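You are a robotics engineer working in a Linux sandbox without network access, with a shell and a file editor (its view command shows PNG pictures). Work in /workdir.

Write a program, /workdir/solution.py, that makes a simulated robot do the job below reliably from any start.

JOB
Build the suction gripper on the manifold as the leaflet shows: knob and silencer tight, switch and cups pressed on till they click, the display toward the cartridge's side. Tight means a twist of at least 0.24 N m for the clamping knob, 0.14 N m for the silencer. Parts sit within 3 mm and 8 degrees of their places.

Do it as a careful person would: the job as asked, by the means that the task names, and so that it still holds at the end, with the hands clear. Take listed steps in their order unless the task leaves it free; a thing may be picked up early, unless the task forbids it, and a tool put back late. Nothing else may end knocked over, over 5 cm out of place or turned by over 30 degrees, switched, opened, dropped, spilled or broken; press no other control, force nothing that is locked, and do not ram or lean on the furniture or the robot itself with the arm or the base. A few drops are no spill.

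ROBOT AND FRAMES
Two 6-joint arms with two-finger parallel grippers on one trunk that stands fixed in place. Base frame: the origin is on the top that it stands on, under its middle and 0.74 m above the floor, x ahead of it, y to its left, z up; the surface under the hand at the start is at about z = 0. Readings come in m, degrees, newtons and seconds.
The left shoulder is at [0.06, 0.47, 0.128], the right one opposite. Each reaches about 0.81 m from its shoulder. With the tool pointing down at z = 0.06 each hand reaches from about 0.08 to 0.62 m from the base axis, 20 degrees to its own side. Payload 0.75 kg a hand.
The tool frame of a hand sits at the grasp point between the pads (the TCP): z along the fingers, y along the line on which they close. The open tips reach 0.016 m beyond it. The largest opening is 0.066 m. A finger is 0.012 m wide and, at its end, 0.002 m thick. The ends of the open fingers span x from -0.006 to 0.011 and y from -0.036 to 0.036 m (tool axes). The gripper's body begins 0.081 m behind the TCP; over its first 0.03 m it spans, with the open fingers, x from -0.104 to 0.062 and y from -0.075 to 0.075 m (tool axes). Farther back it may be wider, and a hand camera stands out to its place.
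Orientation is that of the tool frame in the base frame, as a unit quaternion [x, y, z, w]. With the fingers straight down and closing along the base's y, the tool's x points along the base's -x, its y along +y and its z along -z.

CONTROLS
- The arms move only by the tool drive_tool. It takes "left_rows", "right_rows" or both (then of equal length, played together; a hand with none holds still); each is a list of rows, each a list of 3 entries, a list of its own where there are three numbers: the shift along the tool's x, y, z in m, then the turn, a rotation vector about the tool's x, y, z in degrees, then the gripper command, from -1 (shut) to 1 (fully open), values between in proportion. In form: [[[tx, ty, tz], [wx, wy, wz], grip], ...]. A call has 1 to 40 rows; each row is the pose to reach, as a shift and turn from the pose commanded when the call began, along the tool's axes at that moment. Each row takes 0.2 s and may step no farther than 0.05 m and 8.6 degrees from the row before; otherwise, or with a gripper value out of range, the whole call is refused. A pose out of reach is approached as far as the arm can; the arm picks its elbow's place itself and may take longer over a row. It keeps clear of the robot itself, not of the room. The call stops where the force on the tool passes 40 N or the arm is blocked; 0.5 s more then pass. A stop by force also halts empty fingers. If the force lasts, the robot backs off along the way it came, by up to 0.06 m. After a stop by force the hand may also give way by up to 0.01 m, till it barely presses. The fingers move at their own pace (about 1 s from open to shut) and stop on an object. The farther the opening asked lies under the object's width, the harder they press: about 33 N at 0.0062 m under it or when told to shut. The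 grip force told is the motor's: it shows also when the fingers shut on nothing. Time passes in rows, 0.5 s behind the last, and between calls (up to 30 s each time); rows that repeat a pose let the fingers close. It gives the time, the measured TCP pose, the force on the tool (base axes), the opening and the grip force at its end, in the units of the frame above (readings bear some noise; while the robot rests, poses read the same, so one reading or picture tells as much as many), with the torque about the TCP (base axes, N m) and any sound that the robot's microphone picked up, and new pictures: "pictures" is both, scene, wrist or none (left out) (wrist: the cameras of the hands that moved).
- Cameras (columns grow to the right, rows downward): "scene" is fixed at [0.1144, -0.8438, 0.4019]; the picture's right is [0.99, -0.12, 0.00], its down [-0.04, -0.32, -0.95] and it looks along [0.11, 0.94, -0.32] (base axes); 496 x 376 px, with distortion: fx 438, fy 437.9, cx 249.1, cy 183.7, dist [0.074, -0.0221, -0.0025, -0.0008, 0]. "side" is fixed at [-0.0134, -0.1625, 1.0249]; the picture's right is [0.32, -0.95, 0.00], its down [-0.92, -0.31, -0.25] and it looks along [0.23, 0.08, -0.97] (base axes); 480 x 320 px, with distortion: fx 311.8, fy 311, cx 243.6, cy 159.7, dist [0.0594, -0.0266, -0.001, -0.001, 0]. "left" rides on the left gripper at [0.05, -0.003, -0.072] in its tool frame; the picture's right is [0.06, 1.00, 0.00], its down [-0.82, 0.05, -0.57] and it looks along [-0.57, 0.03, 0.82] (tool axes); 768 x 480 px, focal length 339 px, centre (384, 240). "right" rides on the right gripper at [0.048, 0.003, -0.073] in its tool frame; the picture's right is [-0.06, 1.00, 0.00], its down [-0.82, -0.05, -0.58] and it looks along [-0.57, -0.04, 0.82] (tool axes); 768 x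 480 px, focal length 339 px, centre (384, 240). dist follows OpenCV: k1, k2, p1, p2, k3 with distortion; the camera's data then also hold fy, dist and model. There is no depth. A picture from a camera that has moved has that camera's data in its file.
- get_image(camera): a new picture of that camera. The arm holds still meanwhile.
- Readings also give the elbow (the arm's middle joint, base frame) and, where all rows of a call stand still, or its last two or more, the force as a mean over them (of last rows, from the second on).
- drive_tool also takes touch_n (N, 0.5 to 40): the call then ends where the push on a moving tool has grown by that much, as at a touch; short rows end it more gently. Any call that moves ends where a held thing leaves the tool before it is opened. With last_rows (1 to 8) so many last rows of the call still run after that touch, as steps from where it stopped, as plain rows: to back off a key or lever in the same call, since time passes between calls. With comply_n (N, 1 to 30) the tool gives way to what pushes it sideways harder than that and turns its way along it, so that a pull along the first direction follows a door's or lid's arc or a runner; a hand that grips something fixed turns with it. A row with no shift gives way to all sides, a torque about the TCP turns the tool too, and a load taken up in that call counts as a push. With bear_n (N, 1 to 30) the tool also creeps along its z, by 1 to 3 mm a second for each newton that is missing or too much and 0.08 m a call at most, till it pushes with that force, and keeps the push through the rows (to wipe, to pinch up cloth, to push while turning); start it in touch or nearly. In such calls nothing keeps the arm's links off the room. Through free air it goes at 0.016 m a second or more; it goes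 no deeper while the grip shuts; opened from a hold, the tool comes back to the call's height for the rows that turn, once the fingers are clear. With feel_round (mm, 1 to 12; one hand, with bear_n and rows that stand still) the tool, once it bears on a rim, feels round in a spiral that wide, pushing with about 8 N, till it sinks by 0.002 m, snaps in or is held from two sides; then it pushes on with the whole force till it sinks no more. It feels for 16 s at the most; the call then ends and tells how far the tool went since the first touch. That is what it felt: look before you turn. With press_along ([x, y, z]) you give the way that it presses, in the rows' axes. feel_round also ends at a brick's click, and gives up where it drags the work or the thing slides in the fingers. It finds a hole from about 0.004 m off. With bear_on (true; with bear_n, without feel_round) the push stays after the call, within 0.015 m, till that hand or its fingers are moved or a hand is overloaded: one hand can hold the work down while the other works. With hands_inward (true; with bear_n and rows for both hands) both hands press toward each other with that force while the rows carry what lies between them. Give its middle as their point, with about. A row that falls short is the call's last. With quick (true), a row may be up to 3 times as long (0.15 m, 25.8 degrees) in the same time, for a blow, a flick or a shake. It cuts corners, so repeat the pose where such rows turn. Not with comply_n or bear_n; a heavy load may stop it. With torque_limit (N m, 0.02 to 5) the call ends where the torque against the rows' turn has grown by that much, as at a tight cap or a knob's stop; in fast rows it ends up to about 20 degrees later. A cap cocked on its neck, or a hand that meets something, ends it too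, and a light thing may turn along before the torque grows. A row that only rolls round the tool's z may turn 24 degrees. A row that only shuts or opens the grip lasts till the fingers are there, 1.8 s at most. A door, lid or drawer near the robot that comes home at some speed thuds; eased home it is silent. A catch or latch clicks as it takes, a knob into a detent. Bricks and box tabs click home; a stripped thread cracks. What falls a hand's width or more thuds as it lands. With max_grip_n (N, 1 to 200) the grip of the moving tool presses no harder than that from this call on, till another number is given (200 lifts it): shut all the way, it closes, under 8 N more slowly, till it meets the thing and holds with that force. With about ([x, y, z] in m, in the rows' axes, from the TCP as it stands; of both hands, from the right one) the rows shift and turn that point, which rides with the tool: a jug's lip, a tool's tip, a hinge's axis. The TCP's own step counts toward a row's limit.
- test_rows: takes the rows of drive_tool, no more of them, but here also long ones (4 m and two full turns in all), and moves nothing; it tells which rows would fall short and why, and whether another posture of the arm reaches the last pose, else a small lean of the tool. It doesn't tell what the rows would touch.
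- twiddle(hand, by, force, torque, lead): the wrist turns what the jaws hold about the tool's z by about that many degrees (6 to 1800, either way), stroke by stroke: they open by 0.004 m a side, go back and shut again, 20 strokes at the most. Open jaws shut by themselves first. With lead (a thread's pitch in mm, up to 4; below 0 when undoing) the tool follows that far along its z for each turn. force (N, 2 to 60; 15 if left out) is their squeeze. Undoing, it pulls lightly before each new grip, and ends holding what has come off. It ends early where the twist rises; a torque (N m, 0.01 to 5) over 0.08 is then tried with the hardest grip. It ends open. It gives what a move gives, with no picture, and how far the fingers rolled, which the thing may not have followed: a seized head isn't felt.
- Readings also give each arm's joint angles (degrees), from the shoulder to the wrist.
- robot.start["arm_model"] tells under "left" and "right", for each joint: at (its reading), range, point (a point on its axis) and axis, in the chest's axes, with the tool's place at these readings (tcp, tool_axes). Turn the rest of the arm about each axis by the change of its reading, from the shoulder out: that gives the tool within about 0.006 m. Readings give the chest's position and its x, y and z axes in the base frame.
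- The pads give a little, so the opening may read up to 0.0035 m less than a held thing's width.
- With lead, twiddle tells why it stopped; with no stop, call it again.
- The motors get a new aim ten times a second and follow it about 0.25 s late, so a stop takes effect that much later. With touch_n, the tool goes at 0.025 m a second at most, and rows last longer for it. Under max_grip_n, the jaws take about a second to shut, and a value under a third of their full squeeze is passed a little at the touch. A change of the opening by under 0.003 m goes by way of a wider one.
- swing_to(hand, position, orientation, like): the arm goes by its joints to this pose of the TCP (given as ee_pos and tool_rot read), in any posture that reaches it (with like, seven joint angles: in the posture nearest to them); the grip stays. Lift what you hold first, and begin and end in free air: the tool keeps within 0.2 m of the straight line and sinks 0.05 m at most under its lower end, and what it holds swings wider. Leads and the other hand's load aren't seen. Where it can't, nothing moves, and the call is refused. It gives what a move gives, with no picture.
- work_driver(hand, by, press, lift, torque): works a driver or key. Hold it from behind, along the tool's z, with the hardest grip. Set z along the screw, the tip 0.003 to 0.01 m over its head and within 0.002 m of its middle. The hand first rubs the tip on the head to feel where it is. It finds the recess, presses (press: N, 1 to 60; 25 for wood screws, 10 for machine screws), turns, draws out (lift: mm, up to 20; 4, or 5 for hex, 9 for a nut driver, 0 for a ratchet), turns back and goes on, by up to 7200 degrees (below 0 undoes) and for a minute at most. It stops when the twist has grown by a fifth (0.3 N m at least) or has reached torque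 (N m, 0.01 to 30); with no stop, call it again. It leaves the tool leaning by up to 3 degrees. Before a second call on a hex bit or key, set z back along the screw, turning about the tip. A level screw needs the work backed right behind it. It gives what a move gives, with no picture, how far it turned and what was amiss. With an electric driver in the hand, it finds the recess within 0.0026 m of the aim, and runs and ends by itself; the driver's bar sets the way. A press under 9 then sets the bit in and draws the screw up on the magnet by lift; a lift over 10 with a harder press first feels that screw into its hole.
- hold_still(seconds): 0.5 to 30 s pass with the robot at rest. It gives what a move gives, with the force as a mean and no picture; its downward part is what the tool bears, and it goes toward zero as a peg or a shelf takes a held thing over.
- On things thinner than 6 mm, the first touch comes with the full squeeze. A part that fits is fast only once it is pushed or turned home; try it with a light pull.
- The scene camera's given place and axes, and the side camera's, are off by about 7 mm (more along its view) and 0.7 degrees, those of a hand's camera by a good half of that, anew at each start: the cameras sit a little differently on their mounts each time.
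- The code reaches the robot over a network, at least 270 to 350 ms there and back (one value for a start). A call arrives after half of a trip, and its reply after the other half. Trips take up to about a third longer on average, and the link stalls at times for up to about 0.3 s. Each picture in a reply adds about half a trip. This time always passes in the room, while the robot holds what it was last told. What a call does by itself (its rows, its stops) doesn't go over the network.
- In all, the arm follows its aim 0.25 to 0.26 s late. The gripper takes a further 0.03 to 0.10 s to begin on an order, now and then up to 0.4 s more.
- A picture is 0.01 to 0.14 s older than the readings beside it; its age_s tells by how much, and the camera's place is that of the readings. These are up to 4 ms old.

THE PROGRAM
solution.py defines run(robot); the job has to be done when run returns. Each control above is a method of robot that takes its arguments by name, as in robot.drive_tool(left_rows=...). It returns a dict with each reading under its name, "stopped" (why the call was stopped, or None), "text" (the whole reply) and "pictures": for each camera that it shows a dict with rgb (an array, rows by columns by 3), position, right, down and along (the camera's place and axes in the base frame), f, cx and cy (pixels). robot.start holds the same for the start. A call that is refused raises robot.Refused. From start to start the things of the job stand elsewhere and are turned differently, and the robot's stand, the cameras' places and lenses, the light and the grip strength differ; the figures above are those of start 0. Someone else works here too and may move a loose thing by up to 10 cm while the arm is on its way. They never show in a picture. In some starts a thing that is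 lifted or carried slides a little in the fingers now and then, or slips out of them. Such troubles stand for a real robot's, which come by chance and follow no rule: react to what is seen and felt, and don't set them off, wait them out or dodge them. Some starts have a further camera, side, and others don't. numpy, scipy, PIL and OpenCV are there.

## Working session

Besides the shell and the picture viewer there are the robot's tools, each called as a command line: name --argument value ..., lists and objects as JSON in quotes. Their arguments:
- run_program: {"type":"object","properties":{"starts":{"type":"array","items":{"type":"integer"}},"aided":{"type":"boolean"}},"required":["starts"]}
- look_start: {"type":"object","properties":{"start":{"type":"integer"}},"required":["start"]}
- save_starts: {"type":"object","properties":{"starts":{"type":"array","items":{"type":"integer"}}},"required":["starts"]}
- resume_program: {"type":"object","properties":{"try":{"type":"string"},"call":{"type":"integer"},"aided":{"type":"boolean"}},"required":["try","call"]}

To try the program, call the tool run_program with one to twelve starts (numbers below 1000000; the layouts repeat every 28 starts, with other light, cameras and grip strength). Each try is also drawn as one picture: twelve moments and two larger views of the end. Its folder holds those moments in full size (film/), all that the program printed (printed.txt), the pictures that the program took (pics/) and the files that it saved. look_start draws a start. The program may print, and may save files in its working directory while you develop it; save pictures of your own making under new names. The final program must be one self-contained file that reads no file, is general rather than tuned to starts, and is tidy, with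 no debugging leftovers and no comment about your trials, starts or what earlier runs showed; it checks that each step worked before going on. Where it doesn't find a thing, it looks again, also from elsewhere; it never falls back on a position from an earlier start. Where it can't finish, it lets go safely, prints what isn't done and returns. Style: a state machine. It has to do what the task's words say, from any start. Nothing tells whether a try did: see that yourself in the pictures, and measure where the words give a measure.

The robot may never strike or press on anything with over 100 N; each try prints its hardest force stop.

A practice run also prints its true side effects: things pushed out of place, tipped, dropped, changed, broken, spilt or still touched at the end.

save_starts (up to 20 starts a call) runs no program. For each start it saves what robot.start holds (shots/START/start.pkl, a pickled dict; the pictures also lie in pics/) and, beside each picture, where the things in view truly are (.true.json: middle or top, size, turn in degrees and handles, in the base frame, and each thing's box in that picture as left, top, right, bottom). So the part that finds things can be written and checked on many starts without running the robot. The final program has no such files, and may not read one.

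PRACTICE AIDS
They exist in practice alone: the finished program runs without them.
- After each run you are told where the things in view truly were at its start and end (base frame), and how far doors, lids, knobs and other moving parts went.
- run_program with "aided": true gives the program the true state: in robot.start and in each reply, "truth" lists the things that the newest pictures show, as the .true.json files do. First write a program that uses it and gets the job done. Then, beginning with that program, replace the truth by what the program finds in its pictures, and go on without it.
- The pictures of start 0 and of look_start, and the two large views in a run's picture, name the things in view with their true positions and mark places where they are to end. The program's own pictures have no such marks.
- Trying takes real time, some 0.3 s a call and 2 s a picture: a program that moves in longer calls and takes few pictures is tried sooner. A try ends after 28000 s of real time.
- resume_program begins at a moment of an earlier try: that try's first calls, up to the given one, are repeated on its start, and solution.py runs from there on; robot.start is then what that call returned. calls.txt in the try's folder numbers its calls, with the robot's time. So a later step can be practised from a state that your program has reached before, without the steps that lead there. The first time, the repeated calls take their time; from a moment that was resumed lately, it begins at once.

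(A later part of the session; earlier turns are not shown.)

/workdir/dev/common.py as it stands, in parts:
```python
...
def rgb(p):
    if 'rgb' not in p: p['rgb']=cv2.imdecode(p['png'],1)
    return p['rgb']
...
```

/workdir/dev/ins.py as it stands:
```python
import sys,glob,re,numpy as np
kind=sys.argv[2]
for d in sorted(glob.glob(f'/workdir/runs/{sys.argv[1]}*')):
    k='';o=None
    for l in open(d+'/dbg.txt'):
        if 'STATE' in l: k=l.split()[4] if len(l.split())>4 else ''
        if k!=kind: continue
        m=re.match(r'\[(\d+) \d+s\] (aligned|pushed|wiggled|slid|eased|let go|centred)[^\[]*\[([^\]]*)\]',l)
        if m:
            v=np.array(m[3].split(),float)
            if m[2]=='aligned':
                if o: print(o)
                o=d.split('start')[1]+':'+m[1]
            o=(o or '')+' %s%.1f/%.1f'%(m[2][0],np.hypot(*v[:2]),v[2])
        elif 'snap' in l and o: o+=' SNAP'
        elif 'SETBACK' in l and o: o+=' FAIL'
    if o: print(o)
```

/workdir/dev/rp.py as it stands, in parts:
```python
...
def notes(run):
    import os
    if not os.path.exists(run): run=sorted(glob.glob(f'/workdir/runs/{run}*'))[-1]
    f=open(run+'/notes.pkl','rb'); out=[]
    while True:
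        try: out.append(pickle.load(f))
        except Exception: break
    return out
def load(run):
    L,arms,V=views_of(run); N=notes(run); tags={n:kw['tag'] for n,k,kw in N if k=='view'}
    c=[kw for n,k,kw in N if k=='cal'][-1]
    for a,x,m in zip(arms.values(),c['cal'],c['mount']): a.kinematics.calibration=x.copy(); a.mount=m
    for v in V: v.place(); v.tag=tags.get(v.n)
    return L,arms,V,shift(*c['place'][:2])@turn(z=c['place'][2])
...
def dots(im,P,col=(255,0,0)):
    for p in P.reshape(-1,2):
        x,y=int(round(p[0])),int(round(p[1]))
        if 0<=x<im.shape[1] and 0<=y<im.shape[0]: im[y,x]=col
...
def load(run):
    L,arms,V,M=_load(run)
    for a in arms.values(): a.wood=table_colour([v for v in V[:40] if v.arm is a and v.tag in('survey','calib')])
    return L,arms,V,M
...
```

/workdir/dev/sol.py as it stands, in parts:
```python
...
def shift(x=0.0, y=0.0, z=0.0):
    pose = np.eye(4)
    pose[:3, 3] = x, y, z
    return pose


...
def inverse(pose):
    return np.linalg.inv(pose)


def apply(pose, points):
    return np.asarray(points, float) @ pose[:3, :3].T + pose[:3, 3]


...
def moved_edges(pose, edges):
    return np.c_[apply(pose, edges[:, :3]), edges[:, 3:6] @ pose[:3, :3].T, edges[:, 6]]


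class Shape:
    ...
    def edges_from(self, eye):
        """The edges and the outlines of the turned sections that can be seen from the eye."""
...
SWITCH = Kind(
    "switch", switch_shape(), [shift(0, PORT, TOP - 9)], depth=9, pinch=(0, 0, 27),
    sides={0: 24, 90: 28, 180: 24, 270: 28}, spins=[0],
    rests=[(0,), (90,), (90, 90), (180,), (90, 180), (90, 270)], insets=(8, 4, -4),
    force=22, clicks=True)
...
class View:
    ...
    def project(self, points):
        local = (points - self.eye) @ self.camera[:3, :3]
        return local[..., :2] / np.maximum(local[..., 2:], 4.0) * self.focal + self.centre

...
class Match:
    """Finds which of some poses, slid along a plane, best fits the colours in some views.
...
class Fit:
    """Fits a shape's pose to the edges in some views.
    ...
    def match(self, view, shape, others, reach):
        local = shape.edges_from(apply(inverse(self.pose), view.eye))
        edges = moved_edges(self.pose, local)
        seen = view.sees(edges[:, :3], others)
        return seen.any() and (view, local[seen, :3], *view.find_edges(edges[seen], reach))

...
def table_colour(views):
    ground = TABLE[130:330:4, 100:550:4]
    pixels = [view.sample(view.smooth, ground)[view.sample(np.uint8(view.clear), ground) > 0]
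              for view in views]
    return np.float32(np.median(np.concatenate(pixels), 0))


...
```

View /workdir/v/s190.png

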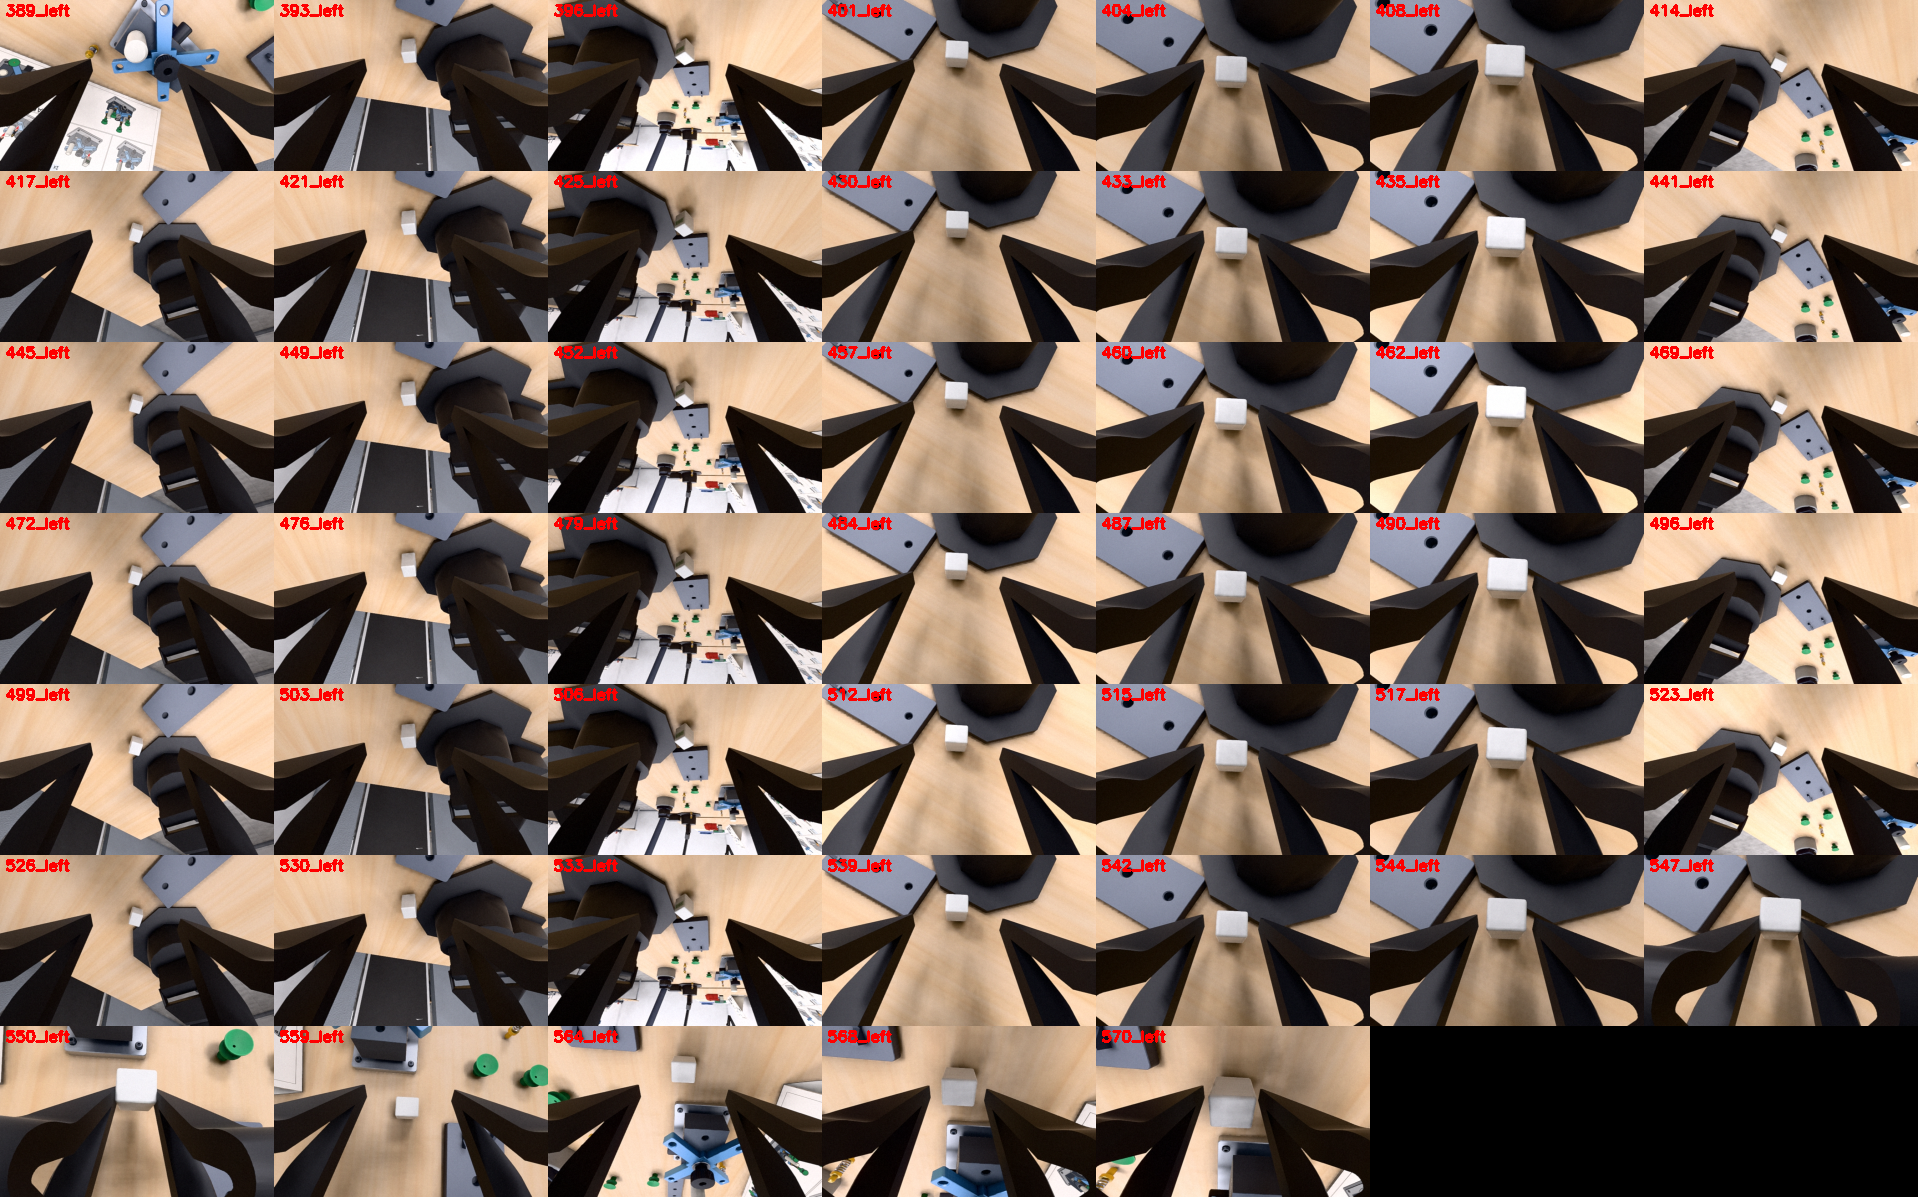

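View /workdir/v/s189.png

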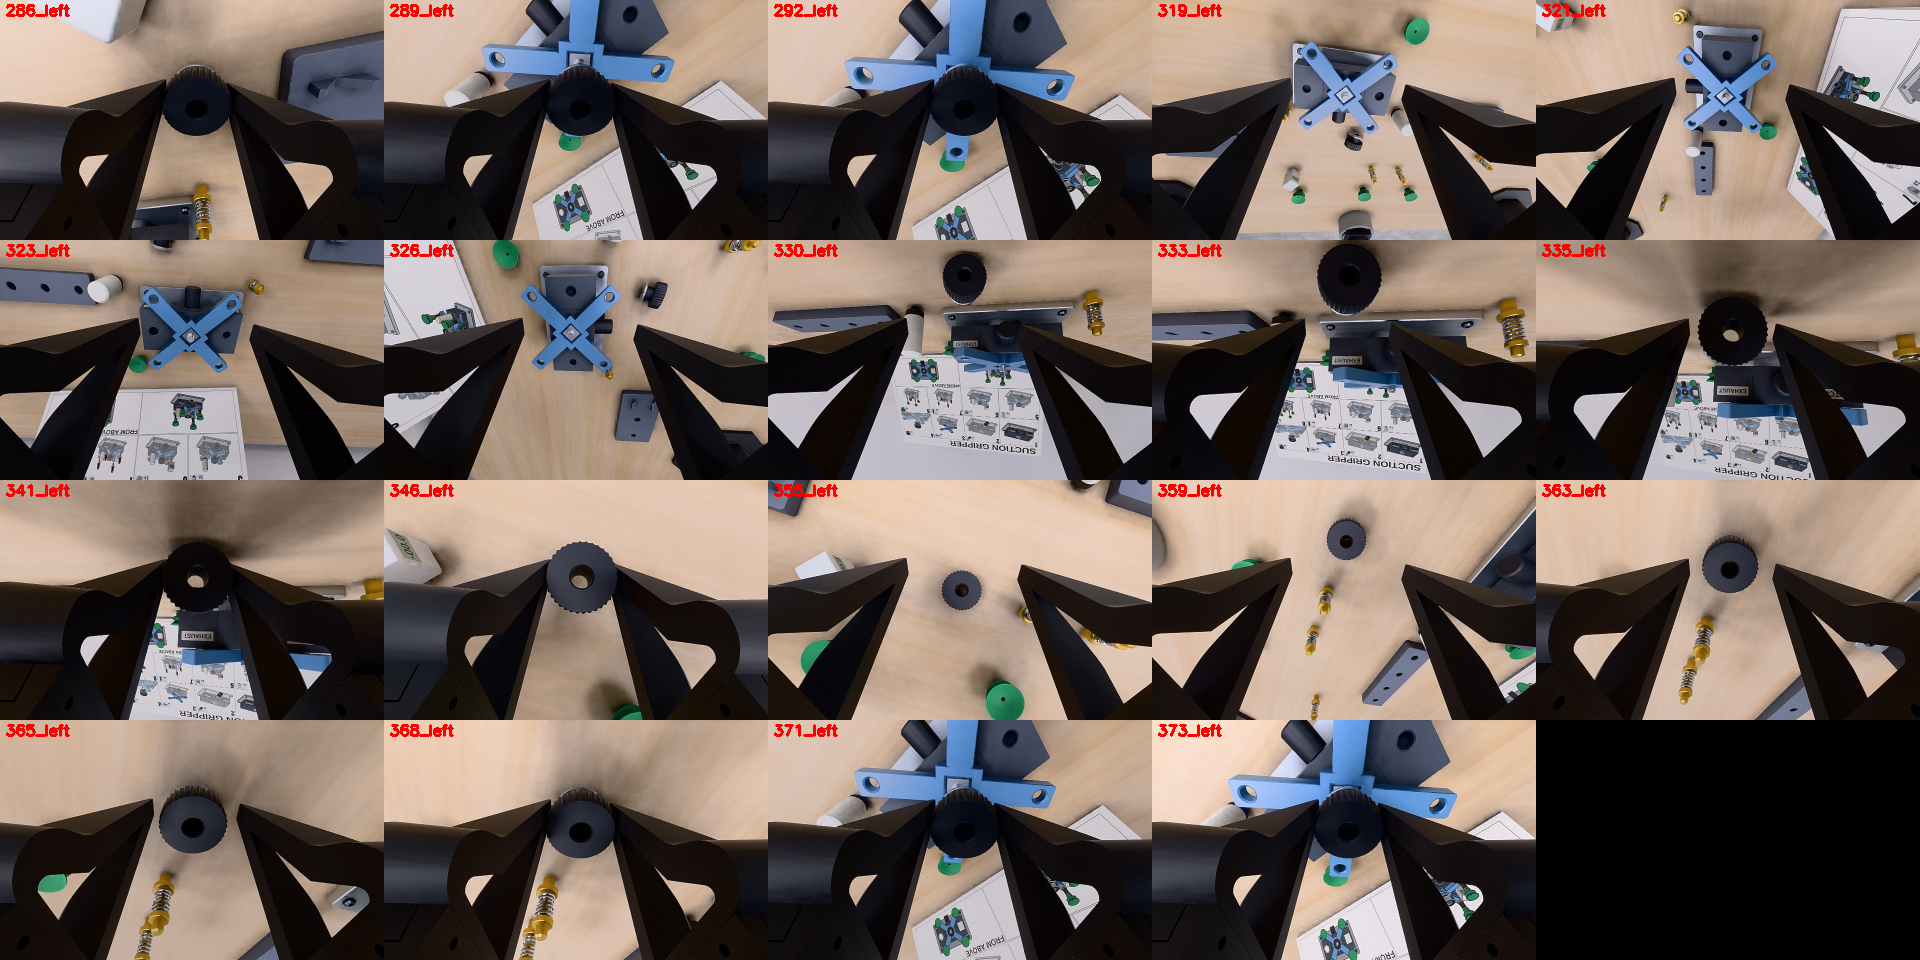

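```bash
cd /workdir && grep -h "sight switch" runs/025_start162/dbg.txt | cut -c1-120; echo; grep -h -B1 "SETBACK.*not where" runs/02[157]_*/dbg.txt | cut -c1-130; cat dev/rp.py | head -50; ls -d runs/02[234]*; python3 dev/ins.py 021 knob | cut -c1-220; python3 dev/ins.py 025 knob | cut -c1-200;  python3 dev/ins.py 019 knob | cut -c1-200
```

```text
[346 689s] sight switch 0.96 0.97 99 [0.86 0.86 0.  ] [ 0.54 -0.72 -0.05  0.22 -0.04 -0.81]
[349 698s] sight switch 0.86 0.94 99 [-0.86  0.86  0.  ] [ 0.66 -0.19 -0.11  0.04 -0.15 -0.59]
[354 709s] sight switch 0.94 0.9 78 [1.14 0.   0.  ] [ 0.11  0.3   0.76 -0.01 -0.04 -0.62]
[357 714s] sight switch 0.96 0.96 77 [-0.62  0.    0.  ] [ 0.7   0.06  0.07 -0.03 -0.21  0.5 ]
[359 717s] sight switch 0.86 0.6 77 [-1.24  0.    0.  ] [ 0.07 -0.34 -0.44  0.03  0.09  0.64]
[374 741s] sight switch 0.97 0.92 78 [0. 0. 0.] [ 0.13  0.28  0.9   0.03 -0.03  0.39]
[379 753s] sight switch 0.98 0.91 78 [ 0.   -2.29  0.  ] [-0.16  1.37  0.74 -0.11 -0.02 -0.05]
[382 758s] sight switch 0.97 0.82 77 [0. 0. 0.] [ 0.14 -0.31 -0.46 -0.16  0.03  0.13]
[384 761s] sight switch 0.95 0.88 77 [0. 0. 0.] [ 0.05  0.04 -0.22 -0.07 -0.09 -0.  ]

[165 354s] sight cross plate -0.45 0.09 208 [-7.1  7.1  0. ] [-0.5   0.18  0.57 -0.41  0.92 -0.38]
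[165 354s] SETBACK the cross plate is not where it was
--
[686 1322s] sight cup -1.0 0.04 72 [-8. -8.  0.] [-0.   -0.26  0.15  0.    0.   -0.  ]
[686 1322s] SETBACK the cup is not where it was
--
[148 330s] sight silencer -0.82 0.01 131 [-7.66 -7.66  0.  ] [-0.21  0.49  0.02  0.01 -0.02 -0.62]
[148 330s] SETBACK the silencer is not where it was
--
[549 1298s] sight knob -0.17 0.53 116 [-0.57  0.    0.  ] [-0.36  0.31  0.72 -0.07 -0.07 -0.  ]
[549 1298s] SETBACK the knob is not where it was
--
[569 1343s] sight knob 0.23 0.53 119 [-0.5 -0.5  0. ] [ 0.   -0.31  0.09 -0.12 -0.11 -0.  ]
[569 1343s] SETBACK the knob is not where it was
--
[589 1387s] sight knob 0.24 0.54 119 [-1.  0.  0.] [ 0.   -0.34 -0.55 -0.11 -0.13 -0.  ]
[589 1387s] SETBACK the knob is not where it was
--
[609 1431s] sight knob 0.24 0.51 119 [-0.5  0.   0. ] [ 0.43 -0.21 -0.43 -0.1  -0.11 -0.  ]
[609 1431s] SETBACK the knob is not where it was
--
[569 1095s] sight cup -1.0 0.0 82 [8.   1.71 0.  ] [ 0.44 -0.16  0.07  0.    0.    0.  ]
[569 1095s] SETBACK the cup is not where it was
--
[182 404s] sight knob -0.99 0.0 116 [8.   6.86 0.  ] [-0.43 -0.05 -0.04  0.   -0.   -0.  ]
[182 404s] SETBACK the knob is not where it was
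--
[691 1319s] sight cup -1.0 0.02 89 [-8. -8.  0.] [-0.12 -0.8   0.05  0.    0.01 -0.  ]
[691 1319s] SETBACK the cup is not where it was
--
[363 760s] sight switch 0.41 0.55 75 [ 0.62 -0.62  0.  ] [-0.25 -0.72 -1.38 -0.03  0.09 -0.03]
[363 760s] SETBACK the switch is not where it was
--
[380 798s] sight switch -0.82 0.0 77 [7.46 7.46 0.  ] [-0.73 -0.14  0.02  0.    0.    0.24]
[380 798s] SETBACK the switch is not where it was
"""offline replay helpers"""
from common import *
import sol as S
from sol import *
class FakeRobot:
    def __init__(s,st): s.start=st
def views_of(run):
    L=log(run); st=L[0][3]; arms={s:Arm(FakeRobot(st),s) for s in MIRROR}; V=[]
    for n,name,kw,r in L[1:]:
        if 'left_ee_pos' in r:
            for a in arms.values(): a.read(r)
        for c,p in r['pictures'].items():
            if c in arms:
                rgb(p); v=View(arms[c],p); v.n=n; V.append(v)
    return L,arms,V
def notes(run):
    import os
    if not os.path.exists(run): run=sorted(glob.glob(f'/workdir/runs/{run}*'))[-1]
    f=open(run+'/notes.pkl','rb'); out=[]
    while True:
        try: out.append(pickle.load(f))
        except Exception: break
    return out
def load(run):
    L,arms,V=views_of(run); N=notes(run); tags={n:kw['tag'] for n,k,kw in N if k=='view'}
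    c=[kw for n,k,kw in N if k=='cal'][-1]
    for a,x,m in zip(arms.values(),c['cal'],c['mount']): a.kinematics.calibration=x.copy(); a.mount=m
    for v in V: v.place(); v.tag=tags.get(v.n)
    return L,arms,V,shift(*c['place'][:2])@turn(z=c['place'][2])
def things(L,word,n=0):
    for i in list(range(n,-1,-1)):
        if L[i][3].get('truth'): return [t for t in L[i][3]['truth'] if word in t['name'] and ('holder' in word or 'holder' not in t['name'])]
def upright(v,c,size,px,up=Z_AXIS):
    "virtual camera looking at c with 'up' up; size in mm at c"
    d=unit(c-v.eye); r=unit(np.cross(d,up)); u=np.cross(r,d); g=(np.arange(px)-(px-1)/2)*size/px
    P=c+r*g[None,:,None]-u*g[:,None,None]
    im=v.sample(v.rgb,P,cv2.INTER_CUBIC)
    def proj(X):
        ray=X-v.eye; q=v.eye+ray*(length(c-v.eye)/(ray@d))[...,None]-c
        return np.stack([q@r,-q@u],-1)*px/size+(px-1)/2
    return im,proj
def dots(im,P,col=(255,0,0)):
    for p in P.reshape(-1,2):
        x,y=int(round(p[0])),int(round(p[1]))
        if 0<=x<im.shape[1] and 0<=y<im.shape[0]: im[y,x]=col
def label(im,t): cv2.putText(im,t,(3,13),0,0.42,(255,0,0),1); return im
def sheet(run,ns,size=None,px=380,cols=4,name='a.png'):
    "pictures of calls ns with the noted fits drawn in"
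    L,arms,V,M=load(run); N=notes(run); ims=[]; SH={k.name:k.shape for k in KINDS}; SH['manifold']=MANIFOLD
    for v in V:
runs/022_start133
runs/023_start117
runs/024_start133
112:234 a1.2/9.6
112:236 a0.3/10.8 p0.2/5.1 e0.7/3.7 l0.5/3.7
 e0.4/0.6 l0.8/0.8
113:301 a0.6/9.5 p1.3/5.5 e0.6/3.8 l0.8/4.0
114:229 a0.6/8.9 p1.8/7.4 w1.5/6.1 e0.2/1.1 l0.0/1.2
115:259 a1.2/17.1
115:268 a1.3/5.6
115:275 a1.1/9.6 p1.1/5.4 e2.5/1.3 l2.3/1.2
117:250 a1.5/12.8
117:263 a1.4/12.8
117:276 a1.3/12.7 p1.3/12.5 w1.4/11.6 w1.5/10.6 w1.6/10.1 FAIL FAIL FAIL FAIL FAIL FAIL e2.2/-0.8 l2.8/-2.2
 e1.9/0.8 l0.7/0.7
125:237 a0.8/11.2 p1.6/5.2 e3.2/2.4 l3.2/2.4
127:211 a0.7/11.2 p0.7/6.2 w0.3/5.6 e1.5/0.9 l2.0/0.9
128:223 a0.6/9.4 p0.8/5.8 e0.5/1.2 l0.3/1.4
 e2.2/-0.5 l1.8/-0.3
131:278 a0.2/11.2 p1.9/6.0 e1.9/0.2 l1.3/0.1
132:277 a0.5/10.4 p1.0/5.2 e2.4/-2.8 l2.5/-2.7
133:250 a0.2/11.5 p1.9/6.7 w3.1/4.2 FAIL FAIL FAIL FAIL FAIL FAIL FAIL
134:207 a0.3/8.3 p0.7/5.2 e0.7/1.4 l0.4/1.4
116:225 a2.0/9.9
116:231 a0.6/11.7 p0.3/5.4 e0.7/1.5 l0.8/1.4
118:225 a0.2/10.6 p0.6/7.2 w0.6/5.5 e2.9/1.7 l3.0/1.6
119:251 a0.4/11.0 p1.4/5.4 e2.3/3.2 l3.1/3.3
 e1.0/0.4 l1.5/0.5
120:288 a0.6/9.5 p0.5/5.7 e0.7/4.8 l1.0/4.2
 e2.5/0.3 l2.3/0.3
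121:263 a1.7/11.2
121:271 a0.3/10.1 p1.1/6.8 w0.8/5.7 e0.8/1.5 l0.7/1.1
122:270 a0.6/8.9 p0.5/6.2 e0.2/0.7 l0.3/0.8
 e2.3/-0.1 l2.3/-0.0
123:246 a0.5/10.9 p1.7/5.8 e1.5/1.3 l1.8/1.1
124:244 a1.1/9.6
124:249 a0.3/5.6 p0.4/5.4 e2.1/-0.3 l2.2/-2.3
126:212 a0.1/10.5 p1.7/5.8 e0.9/1.2 l1.3/1.2
129:240 a0.7/11.4 p0.6/5.8 e0.7/3.3 l0.7/3.2
 e0.6/1.2 l1.1/1.3
130:206 a1.2/10.0
130:211 a0.5/10.0 p0.8/5.2 e0.9/1.0 l0.9/0.9
162:206 a0.0/9.8 p0.9/7.7 w1.6/6.3 w1.3/5.9 e1.4/2.6 l1.3/2.6
100:268 a0.7/10.5 p0.7/7.4 w3.0/7.1 w3.5/6.9 w4.5/6.7 e0.2/0.6 l0.7/0.5
103:269 a0.4/11.1 p1.0/5.0 e1.0/2.6 l0.9/2.6
106:207 a0.1/8.9 p1.0/7.2 w0.9/6.1 e1.2/2.9 l1.0/2.9
80:219 a0.6/10.5 p1.3/5.9 e1.0/0.6 l1.0/0.6
 e0.8/1.3 l0.8/1.3
81:255 a0.5/11.5 p1.1/6.7 w1.1/6.6 w1.0/6.3 w0.9/5.5 e0.2/1.4 l0.1/0.6
 e3.2/-1.7 l3.2/-1.6
82:240 a0.6/9.1 p0.5/5.4 e1.5/3.6 l1.5/3.6
83:204 a1.0/11.1
83:207 a0.7/11.9 p1.1/6.0 e2.3/0.7 l2.2/0.5
 e1.6/2.3 l1.8/2.4
 e1.6/0.5 l1.2/0.5 FAIL
85:345 a1.8/8.3
85:353 a0.3/14.9 p1.0/6.3 w3.3/5.0 e0.8/1.1 l0.8/1.1
 e1.9/-0.1 l1.8/-0.1 FAIL e0.6/1.1 l0.7/1.0
88:341 a0.6/10.3 p1.2/5.4 e1.4/1.3 l1.0/1.4
99:186 a1.0/9.4
99:189 a0.2/9.6 p1.0/5.6 e4.4/0.7 l4.4/0.7
```

```bash
cd /workdir && grep swing runs/031_start189/calls.txt | tr '\n' ';'; echo; sed -n 222,275p runs/031_start189/calls.txt | awk '{printf "%s:%.1f%s ", $1, $2-p, ($4=="swing_to"?"S":""); p=$2}'; echo; cat dev/tr.py; cat dev/x_knob.py
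```

```text
2 2.5 s swing_to;5 8.5 s swing_to;29 58.7 s swing_to;52 109.7 s swing_to;72 157.9 s swing_to;90 227.4 s swing_to;115 271.4 s swing_to;138 313.6 s swing_to;162 355.1 s swing_to;197 415.0 s swing_to;235 472.3 s swing_to;284 568.1 s swing_to;312 617.6 s swing_to;395 784.1 s swing_to;481 947.7 s swing_to;487 960.6 s swing_to;517 1014.5 s swing_to;546 1060.8 s swing_to;575 1108.5 s swing_to;611 1166.2 s swing_to;640 1218.0 s swing_to;673 1272.1 s swing_to;705 1323.5 s swing_to;739 1377.5 s swing_to;
222:453.3 223:1.3 224:1.2 225:1.1 226:1.2 227:1.5 228:1.3 229:1.2 230:2.0 231:2.2 232:1.7 233:1.1 234:2.1 235:1.1S 236:3.1 237:1.1 238:1.8 239:2.0 240:1.1 241:2.1 242:1.0 243:1.3 244:1.5 245:1.1 246:2.6 247:3.5 248:1.1 249:2.8 250:1.1 251:1.1 252:1.7 253:1.1 254:1.1 255:1.1 256:1.0 257:1.1 258:1.1 259:1.0 260:1.1 261:1.1 262:1.2 263:1.5 264:3.2 265:1.3 266:4.6 267:1.6 268:3.4 269:1.5 270:1.9 271:1.2 272:1.9 273:1.8 274:5.2 275:3.9 
# tr.py RUN WORD A B : truth of a thing at the calls with pictures
from rp import *
import sys
L=log(glob.glob('/workdir/runs/'+sys.argv[1])[0])
for n,name,kw,r in L[int(sys.argv[3]):int(sys.argv[4])+1]:
    if r['pictures'] and r.get('truth'):
        print(n,[{k:v for k,v in t.items() if k not in('name','size','box','boxes','handles')} for t in r['truth'] if sys.argv[2] in t['name'] and 'holder' not in t['name']])
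def go(job):
    job.move.turned=0; job.first=getattr(job,FIRST); choose=Job.choose
    Job.choose=lambda self: None if self.scene.mounted(KNOB,0) else choose(self)
    job.run()
```

```bash
cd /workdir; cat > solution.py <<'E'
def run(robot):
    def show(tag,r):
        print(tag,[(t['centre'],t['yaw'],t.get('tilt')) for t in r['truth'] if 'knob' in t['name']],r['left_ee_pos'],r['left_opening'],r['left_joint angles'][-1])
    show('now',robot.drive_tool(left_rows=[[[0,0,0],[0,0,0],-1]],pictures='wrist'))
    for i in range(5):
        show('roll',robot.drive_tool(left_rows=[[[0,0,0],[0,0,8*k],-1] for k in (1,2,3)],pictures='wrist'))
E
```

```text
(no output)
```

resume_program --try "031_start189" --call 265 --aided true

```text
start 189: the program ran to its end; ended at 529 s after 6 calls; force stops 0; side effects: suction knob is still touched; picture: runs/032_start189/film.png
truly, at the start (base frame, m): ejector cartridge middle [0.421, 0.279, 0.01], turned 120.0 degrees; cross plate middle [0.5, 0.343, 0.006], turned 8.0 degrees; spring plunger middle [0.368, 0.189, 0.025], turned 88.0 degrees; spring plunger middle [0.278, -0.262, 0.025], turned 85.0 degrees; spring plunger middle [0.488, 0.126, 0.025], turned -42.0 degrees; spring plunger middle [0.343, 0.12, 0.025], turned -55.0 degrees; clamping knob middle [0.26, 0.202, 0.014], turned 72.0 degrees; silencer middle [0.379, -0.015, 0.033], turned -22.0 degrees; vacuum switch middle [0.204, 0.181, 0.022], turned 49.0 degrees; suction cup middle [0.52, 0.005, 0.013], turned -153.0 degrees; suction cup middle [0.271, 0.076, 0.013], turned 120.0 degrees; suction cup middle [0.144, 0.003, 0.013], turned -110.0 degrees; suction cup middle [0.146, -0.124, 0.013], turned 31.0 degrees; fittings holder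 middle [0.29, 0.335, 0.012], turned -90.0 degrees; plunger holder middle [0.39, -0.14, 0.008], turned -90.0 degrees
truly, at the end (base frame, m): ejector cartridge middle [0.41, 0.1, 0.039], turned -90.0 degrees; cross plate middle [0.43, 0.1, 0.064], turned -46.0 degrees; spring plunger middle [0.368, 0.189, 0.025], turned 88.0 degrees; spring plunger middle [0.278, -0.262, 0.025], turned 85.0 degrees; spring plunger middle [0.226, 0.001, 0.025], turned -116.0 degrees; spring plunger middle [0.226, -0.068, 0.025], turned -68.0 degrees; clamping knob middle [0.434, 0.097, 0.091], turned -81.0 degrees; silencer middle [0.379, -0.015, 0.033], turned -22.0 degrees; vacuum switch middle [0.204, 0.181, 0.022], turned 49.0 degrees; suction cup middle [0.52, 0.005, 0.013], turned -153.0 degrees; suction cup middle [0.132, 0.166, 0.013], turned 104.0 degrees; suction cup middle [0.144, 0.003, 0.013], turned -110.0 degrees; suction cup middle [0.146, -0.124, 0.013], turned 31.0 degrees; plunger holder middle [0.39, -0.14, 0.008], turned -90.0 degrees; leaflet middle [0.697, 0.01, 0.133], turned -85.0 degrees; fittings holder middle [0.29, 0.335, 0.012], turned -90.0 degrees
now [([0.433, 0.097, 0.091], 39.0, 2)] [0.4327, 0.0963, 0.1028] 0.0347 0.4
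roll [([0.434, 0.098, 0.091], 15.0, 2)] [0.4326, 0.0962, 0.1028] 0.0347 -23.6
roll [([0.434, 0.098, 0.091], -8.0, 2)] [0.4326, 0.0961, 0.1032] 0.0347 -47.2
roll [([0.434, 0.097, 0.091], -33.0, 2)] [0.4324, 0.0958, 0.1032] 0.0347 -71.5
roll [([0.435, 0.097, 0.091], -57.0, 2)] [0.4325, 0.0957, 0.1033] 0.0347 -95.4
roll [([0.435, 0.096, 0.091], -81.0, 2)] [0.4326, 0.0954, 0.1031] 0.0347 -119.4
```

```bash
cd /workdir && for r in 017 019 021 025 027 030; do python3 dev/ins.py $r silencer | grep -o "[pw][0-9.]*/[-0-9.]* \(e\|FAIL\)" | tr '\n' ' '; done; echo; echo KNOB; for r in 017 027 030; do python3 dev/ins.py $r knob | grep -o "[pw][0-9.]*/[-0-9.]* \(e\|FAIL\)" | tr '\n' ' '; done; echo; python3 - <<'E'
import glob,re,collections,numpy as np
R=collections.defaultdict(list)
for f in glob.glob('/workdir/runs/02[157]_*/dbg.txt')+glob.glob('/workdir/runs/030_*/dbg.txt'):
    for l in open(f):
        m=re.match(r'\[(\d+) \d+s\] sight ([a-z ]+) (-?[\d.]+) ([\d.]+) (\d+)',l)
        if m: R[m[2]].append((float(m[3]),float(m[4]),f[14:26],m[1]))
for k,v in R.items():
    print(k,len(v),[x for x in sorted(v,key=lambda x:x[1]) if 0.12<x[1]<0.66][:8])
E
cat > dev/t50.py <<'E'
from rp import *
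run='/workdir/runs/025_start162'
L,arms,V,M=load(run); N=notes(run); a=arms['left']
v=[v for v in V if v.n==359][0]; pose=[kw['things'][0][1] for n,k,kw in N if n==359 and k=='view'][0]
a.wood=table_colour([w for w in V[:36] if w.arm is a])
num=lambda f:int(f.split('/')[-1].split('_')[0])
fs=sorted(glob.glob('/workdir/runs/031_start190/pics/*left.png'),key=num)[1:11]
W=[w for w in V if w.arm is a][:10]; old=table_colour(W)
for w,f in zip(W,fs): w.smooth=cv2.imread(f)[...,::-1].copy()
new=a.wood*table_colour(W)/old
PAL=np.uint8([[0,200,0],[0,0,255],[255,255,255],[255,255,0],[0,0,0],[128,128,128],[200,150,90],[255,0,255]]); T=[]
for n in (None,408,435,462,490,517,544):
    if n:
        a.wood=new; v.rgb=cv2.imread(f'/workdir/runs/031_start190/pics/{n}_left.png')[...,::-1].copy(); v.smooth=cv2.GaussianBlur(v.rgb,(0,0),.6); v.__dict__.pop('colours',None)
    m=Match([v],SWITCH.shape,[pose],8); f=Fit([v],SWITCH.shape,m.pose,shift(*apply(m.pose,SWITCH.shape.middle)),(3,3,1.5,.3,.3,6),(),(6,4,3,2))
    print(n,round(m.merit,2),round(f.quality,2),f.count,f.twist.round(1))
    im=v.rgb.copy(); e=moved_edges(f.pose,SWITCH.shape.edges_from(apply(inverse(f.pose),v.eye))); dots(im,v.project(e[:,:3]))
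    T.append(np.vstack([im[90:270,280:490],PAL[v.colours][90:270,280:490]]))
cv2.imwrite('/workdir/v/a.png',cv2.resize(np.hstack(T[:4]),None,fx=2,fy=2,interpolation=0)[...,::-1])
E
cd dev && python3 t50.py
```

```text
p0.5/6.0 e p0.7/5.8 e p1.4/5.5 e p0.7/5.7 e p0.4/5.5 e p2.0/6.2 e p0.6/5.2 e p1.3/5.9 e p0.8/5.8 e p0.8/5.3 e p0.8/5.8 e p0.7/5.6 e p1.5/5.2 e p0.8/6.4 e w0.8/6.7 e p1.1/6.1 e p0.6/6.5 e p0.5/6.2 e p0.5/6.1 e p1.0/5.9 e p0.8/5.3 e p1.0/6.0 e p1.6/5.7 e p0.2/5.7 e p0.4/5.9 e p0.7/5.9 e p1.1/6.2 e p0.4/5.9 e p0.6/5.9 e p0.3/5.7 e p0.8/5.7 e p0.6/5.7 e p0.4/5.7 e p0.6/6.0 e p0.6/5.6 e p1.1/5.9 e p0.6/5.9 e p1.7/6.4 e p0.3/6.1 e p1.2/5.8 e p0.4/6.3 e p1.0/5.7 e p1.3/5.8 e p0.5/5.6 e p1.8/6.3 e p0.2/5.8 e p1.5/6.8 e p0.3/5.3 e w2.7/7.5 e 
KNOB
p0.4/5.8 e w0.9/6.2 e p0.8/5.5 e p1.3/5.3 e p0.3/5.3 e p1.8/5.6 e p1.0/4.7 e p1.2/5.5 e p0.7/6.0 e p0.3/5.2 e w1.2/4.5 e p1.6/5.9 e w0.9/5.6 e w1.2/6.0 e p0.2/5.4 e p1.2/5.7 e 
silencer 157 []
cartridge 102 [(0.86, 0.57, '025_start116', '124')]
cross plate 92 []
knob 151 [(0.24, 0.51, '021_start133', '609'), (-0.17, 0.53, '021_start133', '549'), (0.23, 0.53, '021_start133', '569'), (0.24, 0.54, '021_start133', '589'), (0.79, 0.54, '021_start113', '287'), (0.87, 0.55, '027_start137', '237'), (0.84, 0.56, '021_start133', '232'), (-0.24, 0.56, '021_start133', '607')]
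switch 201 [(0.77, 0.53, '027_start142', '404'), (0.49, 0.55, '025_start130', '360'), (0.41, 0.55, '025_start130', '363'), (0.64, 0.58, '025_start122', '447'), (0.88, 0.58, '027_start142', '406'), (0.86, 0.6, '025_start162', '359'), (0.88, 0.64, '027_start142', '431'), (0.89, 0.65, '027_start137', '438')]
plunger 436 [(0.82, 0.65, '025_start122', '568'), (0.53, 0.65, '030_start154', '451')]
cup 414 []
None 0.81 0.77 77 [ 0.1 -0.  -0.6  0.1 -0.4 -0.9]
408 0.8 0.6 77 [ 0.9 -0.2  1.6 -0.1  0.1 -0.2]
435 0.73 0.64 77 [ 0.8 -0.3  1.6  0.   0.2 -1. ]
462 0.55 0.33 77 [-0.8 -1.  -0.3  0.   0.   1.8]
490 0.76 0.55 77 [ 1.1 -0.6  2.3 -0.1 -0.  -3.2]
517 0.82 0.57 77 [ 0.6 -0.3  1.6 -0.1  0.  -1.1]
544 0.91 0.7 77 [ 0.7 -0.2  2.  -0.1 -0.   1.8]
```

View /workdir/v/a.png

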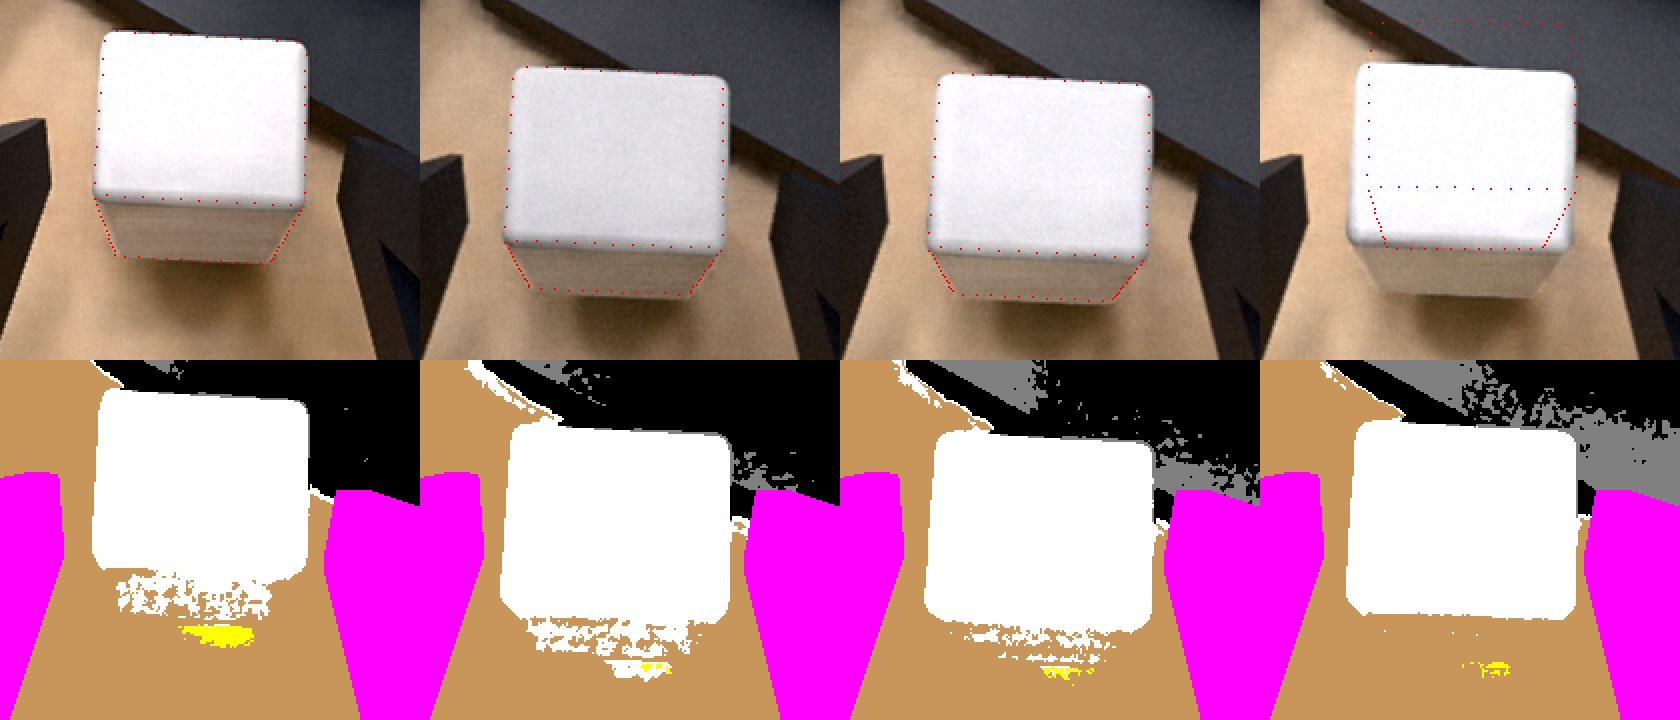

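```bash
cd /workdir && python3 dev/build.py final && cmp solution.py snap/final029.py && echo same && wc -l src/*
```

```text
1943 lines
same
   13 src/p0_head.py
   77 src/p1_geom.py
  237 src/p2_shapes.py
  124 src/p3_kin.py
  381 src/p4_view.py
  209 src/p5_arm.py
  249 src/p6_scene.py
  210 src/p7_plan.py
  469 src/p8_job.py
 1969 total
```

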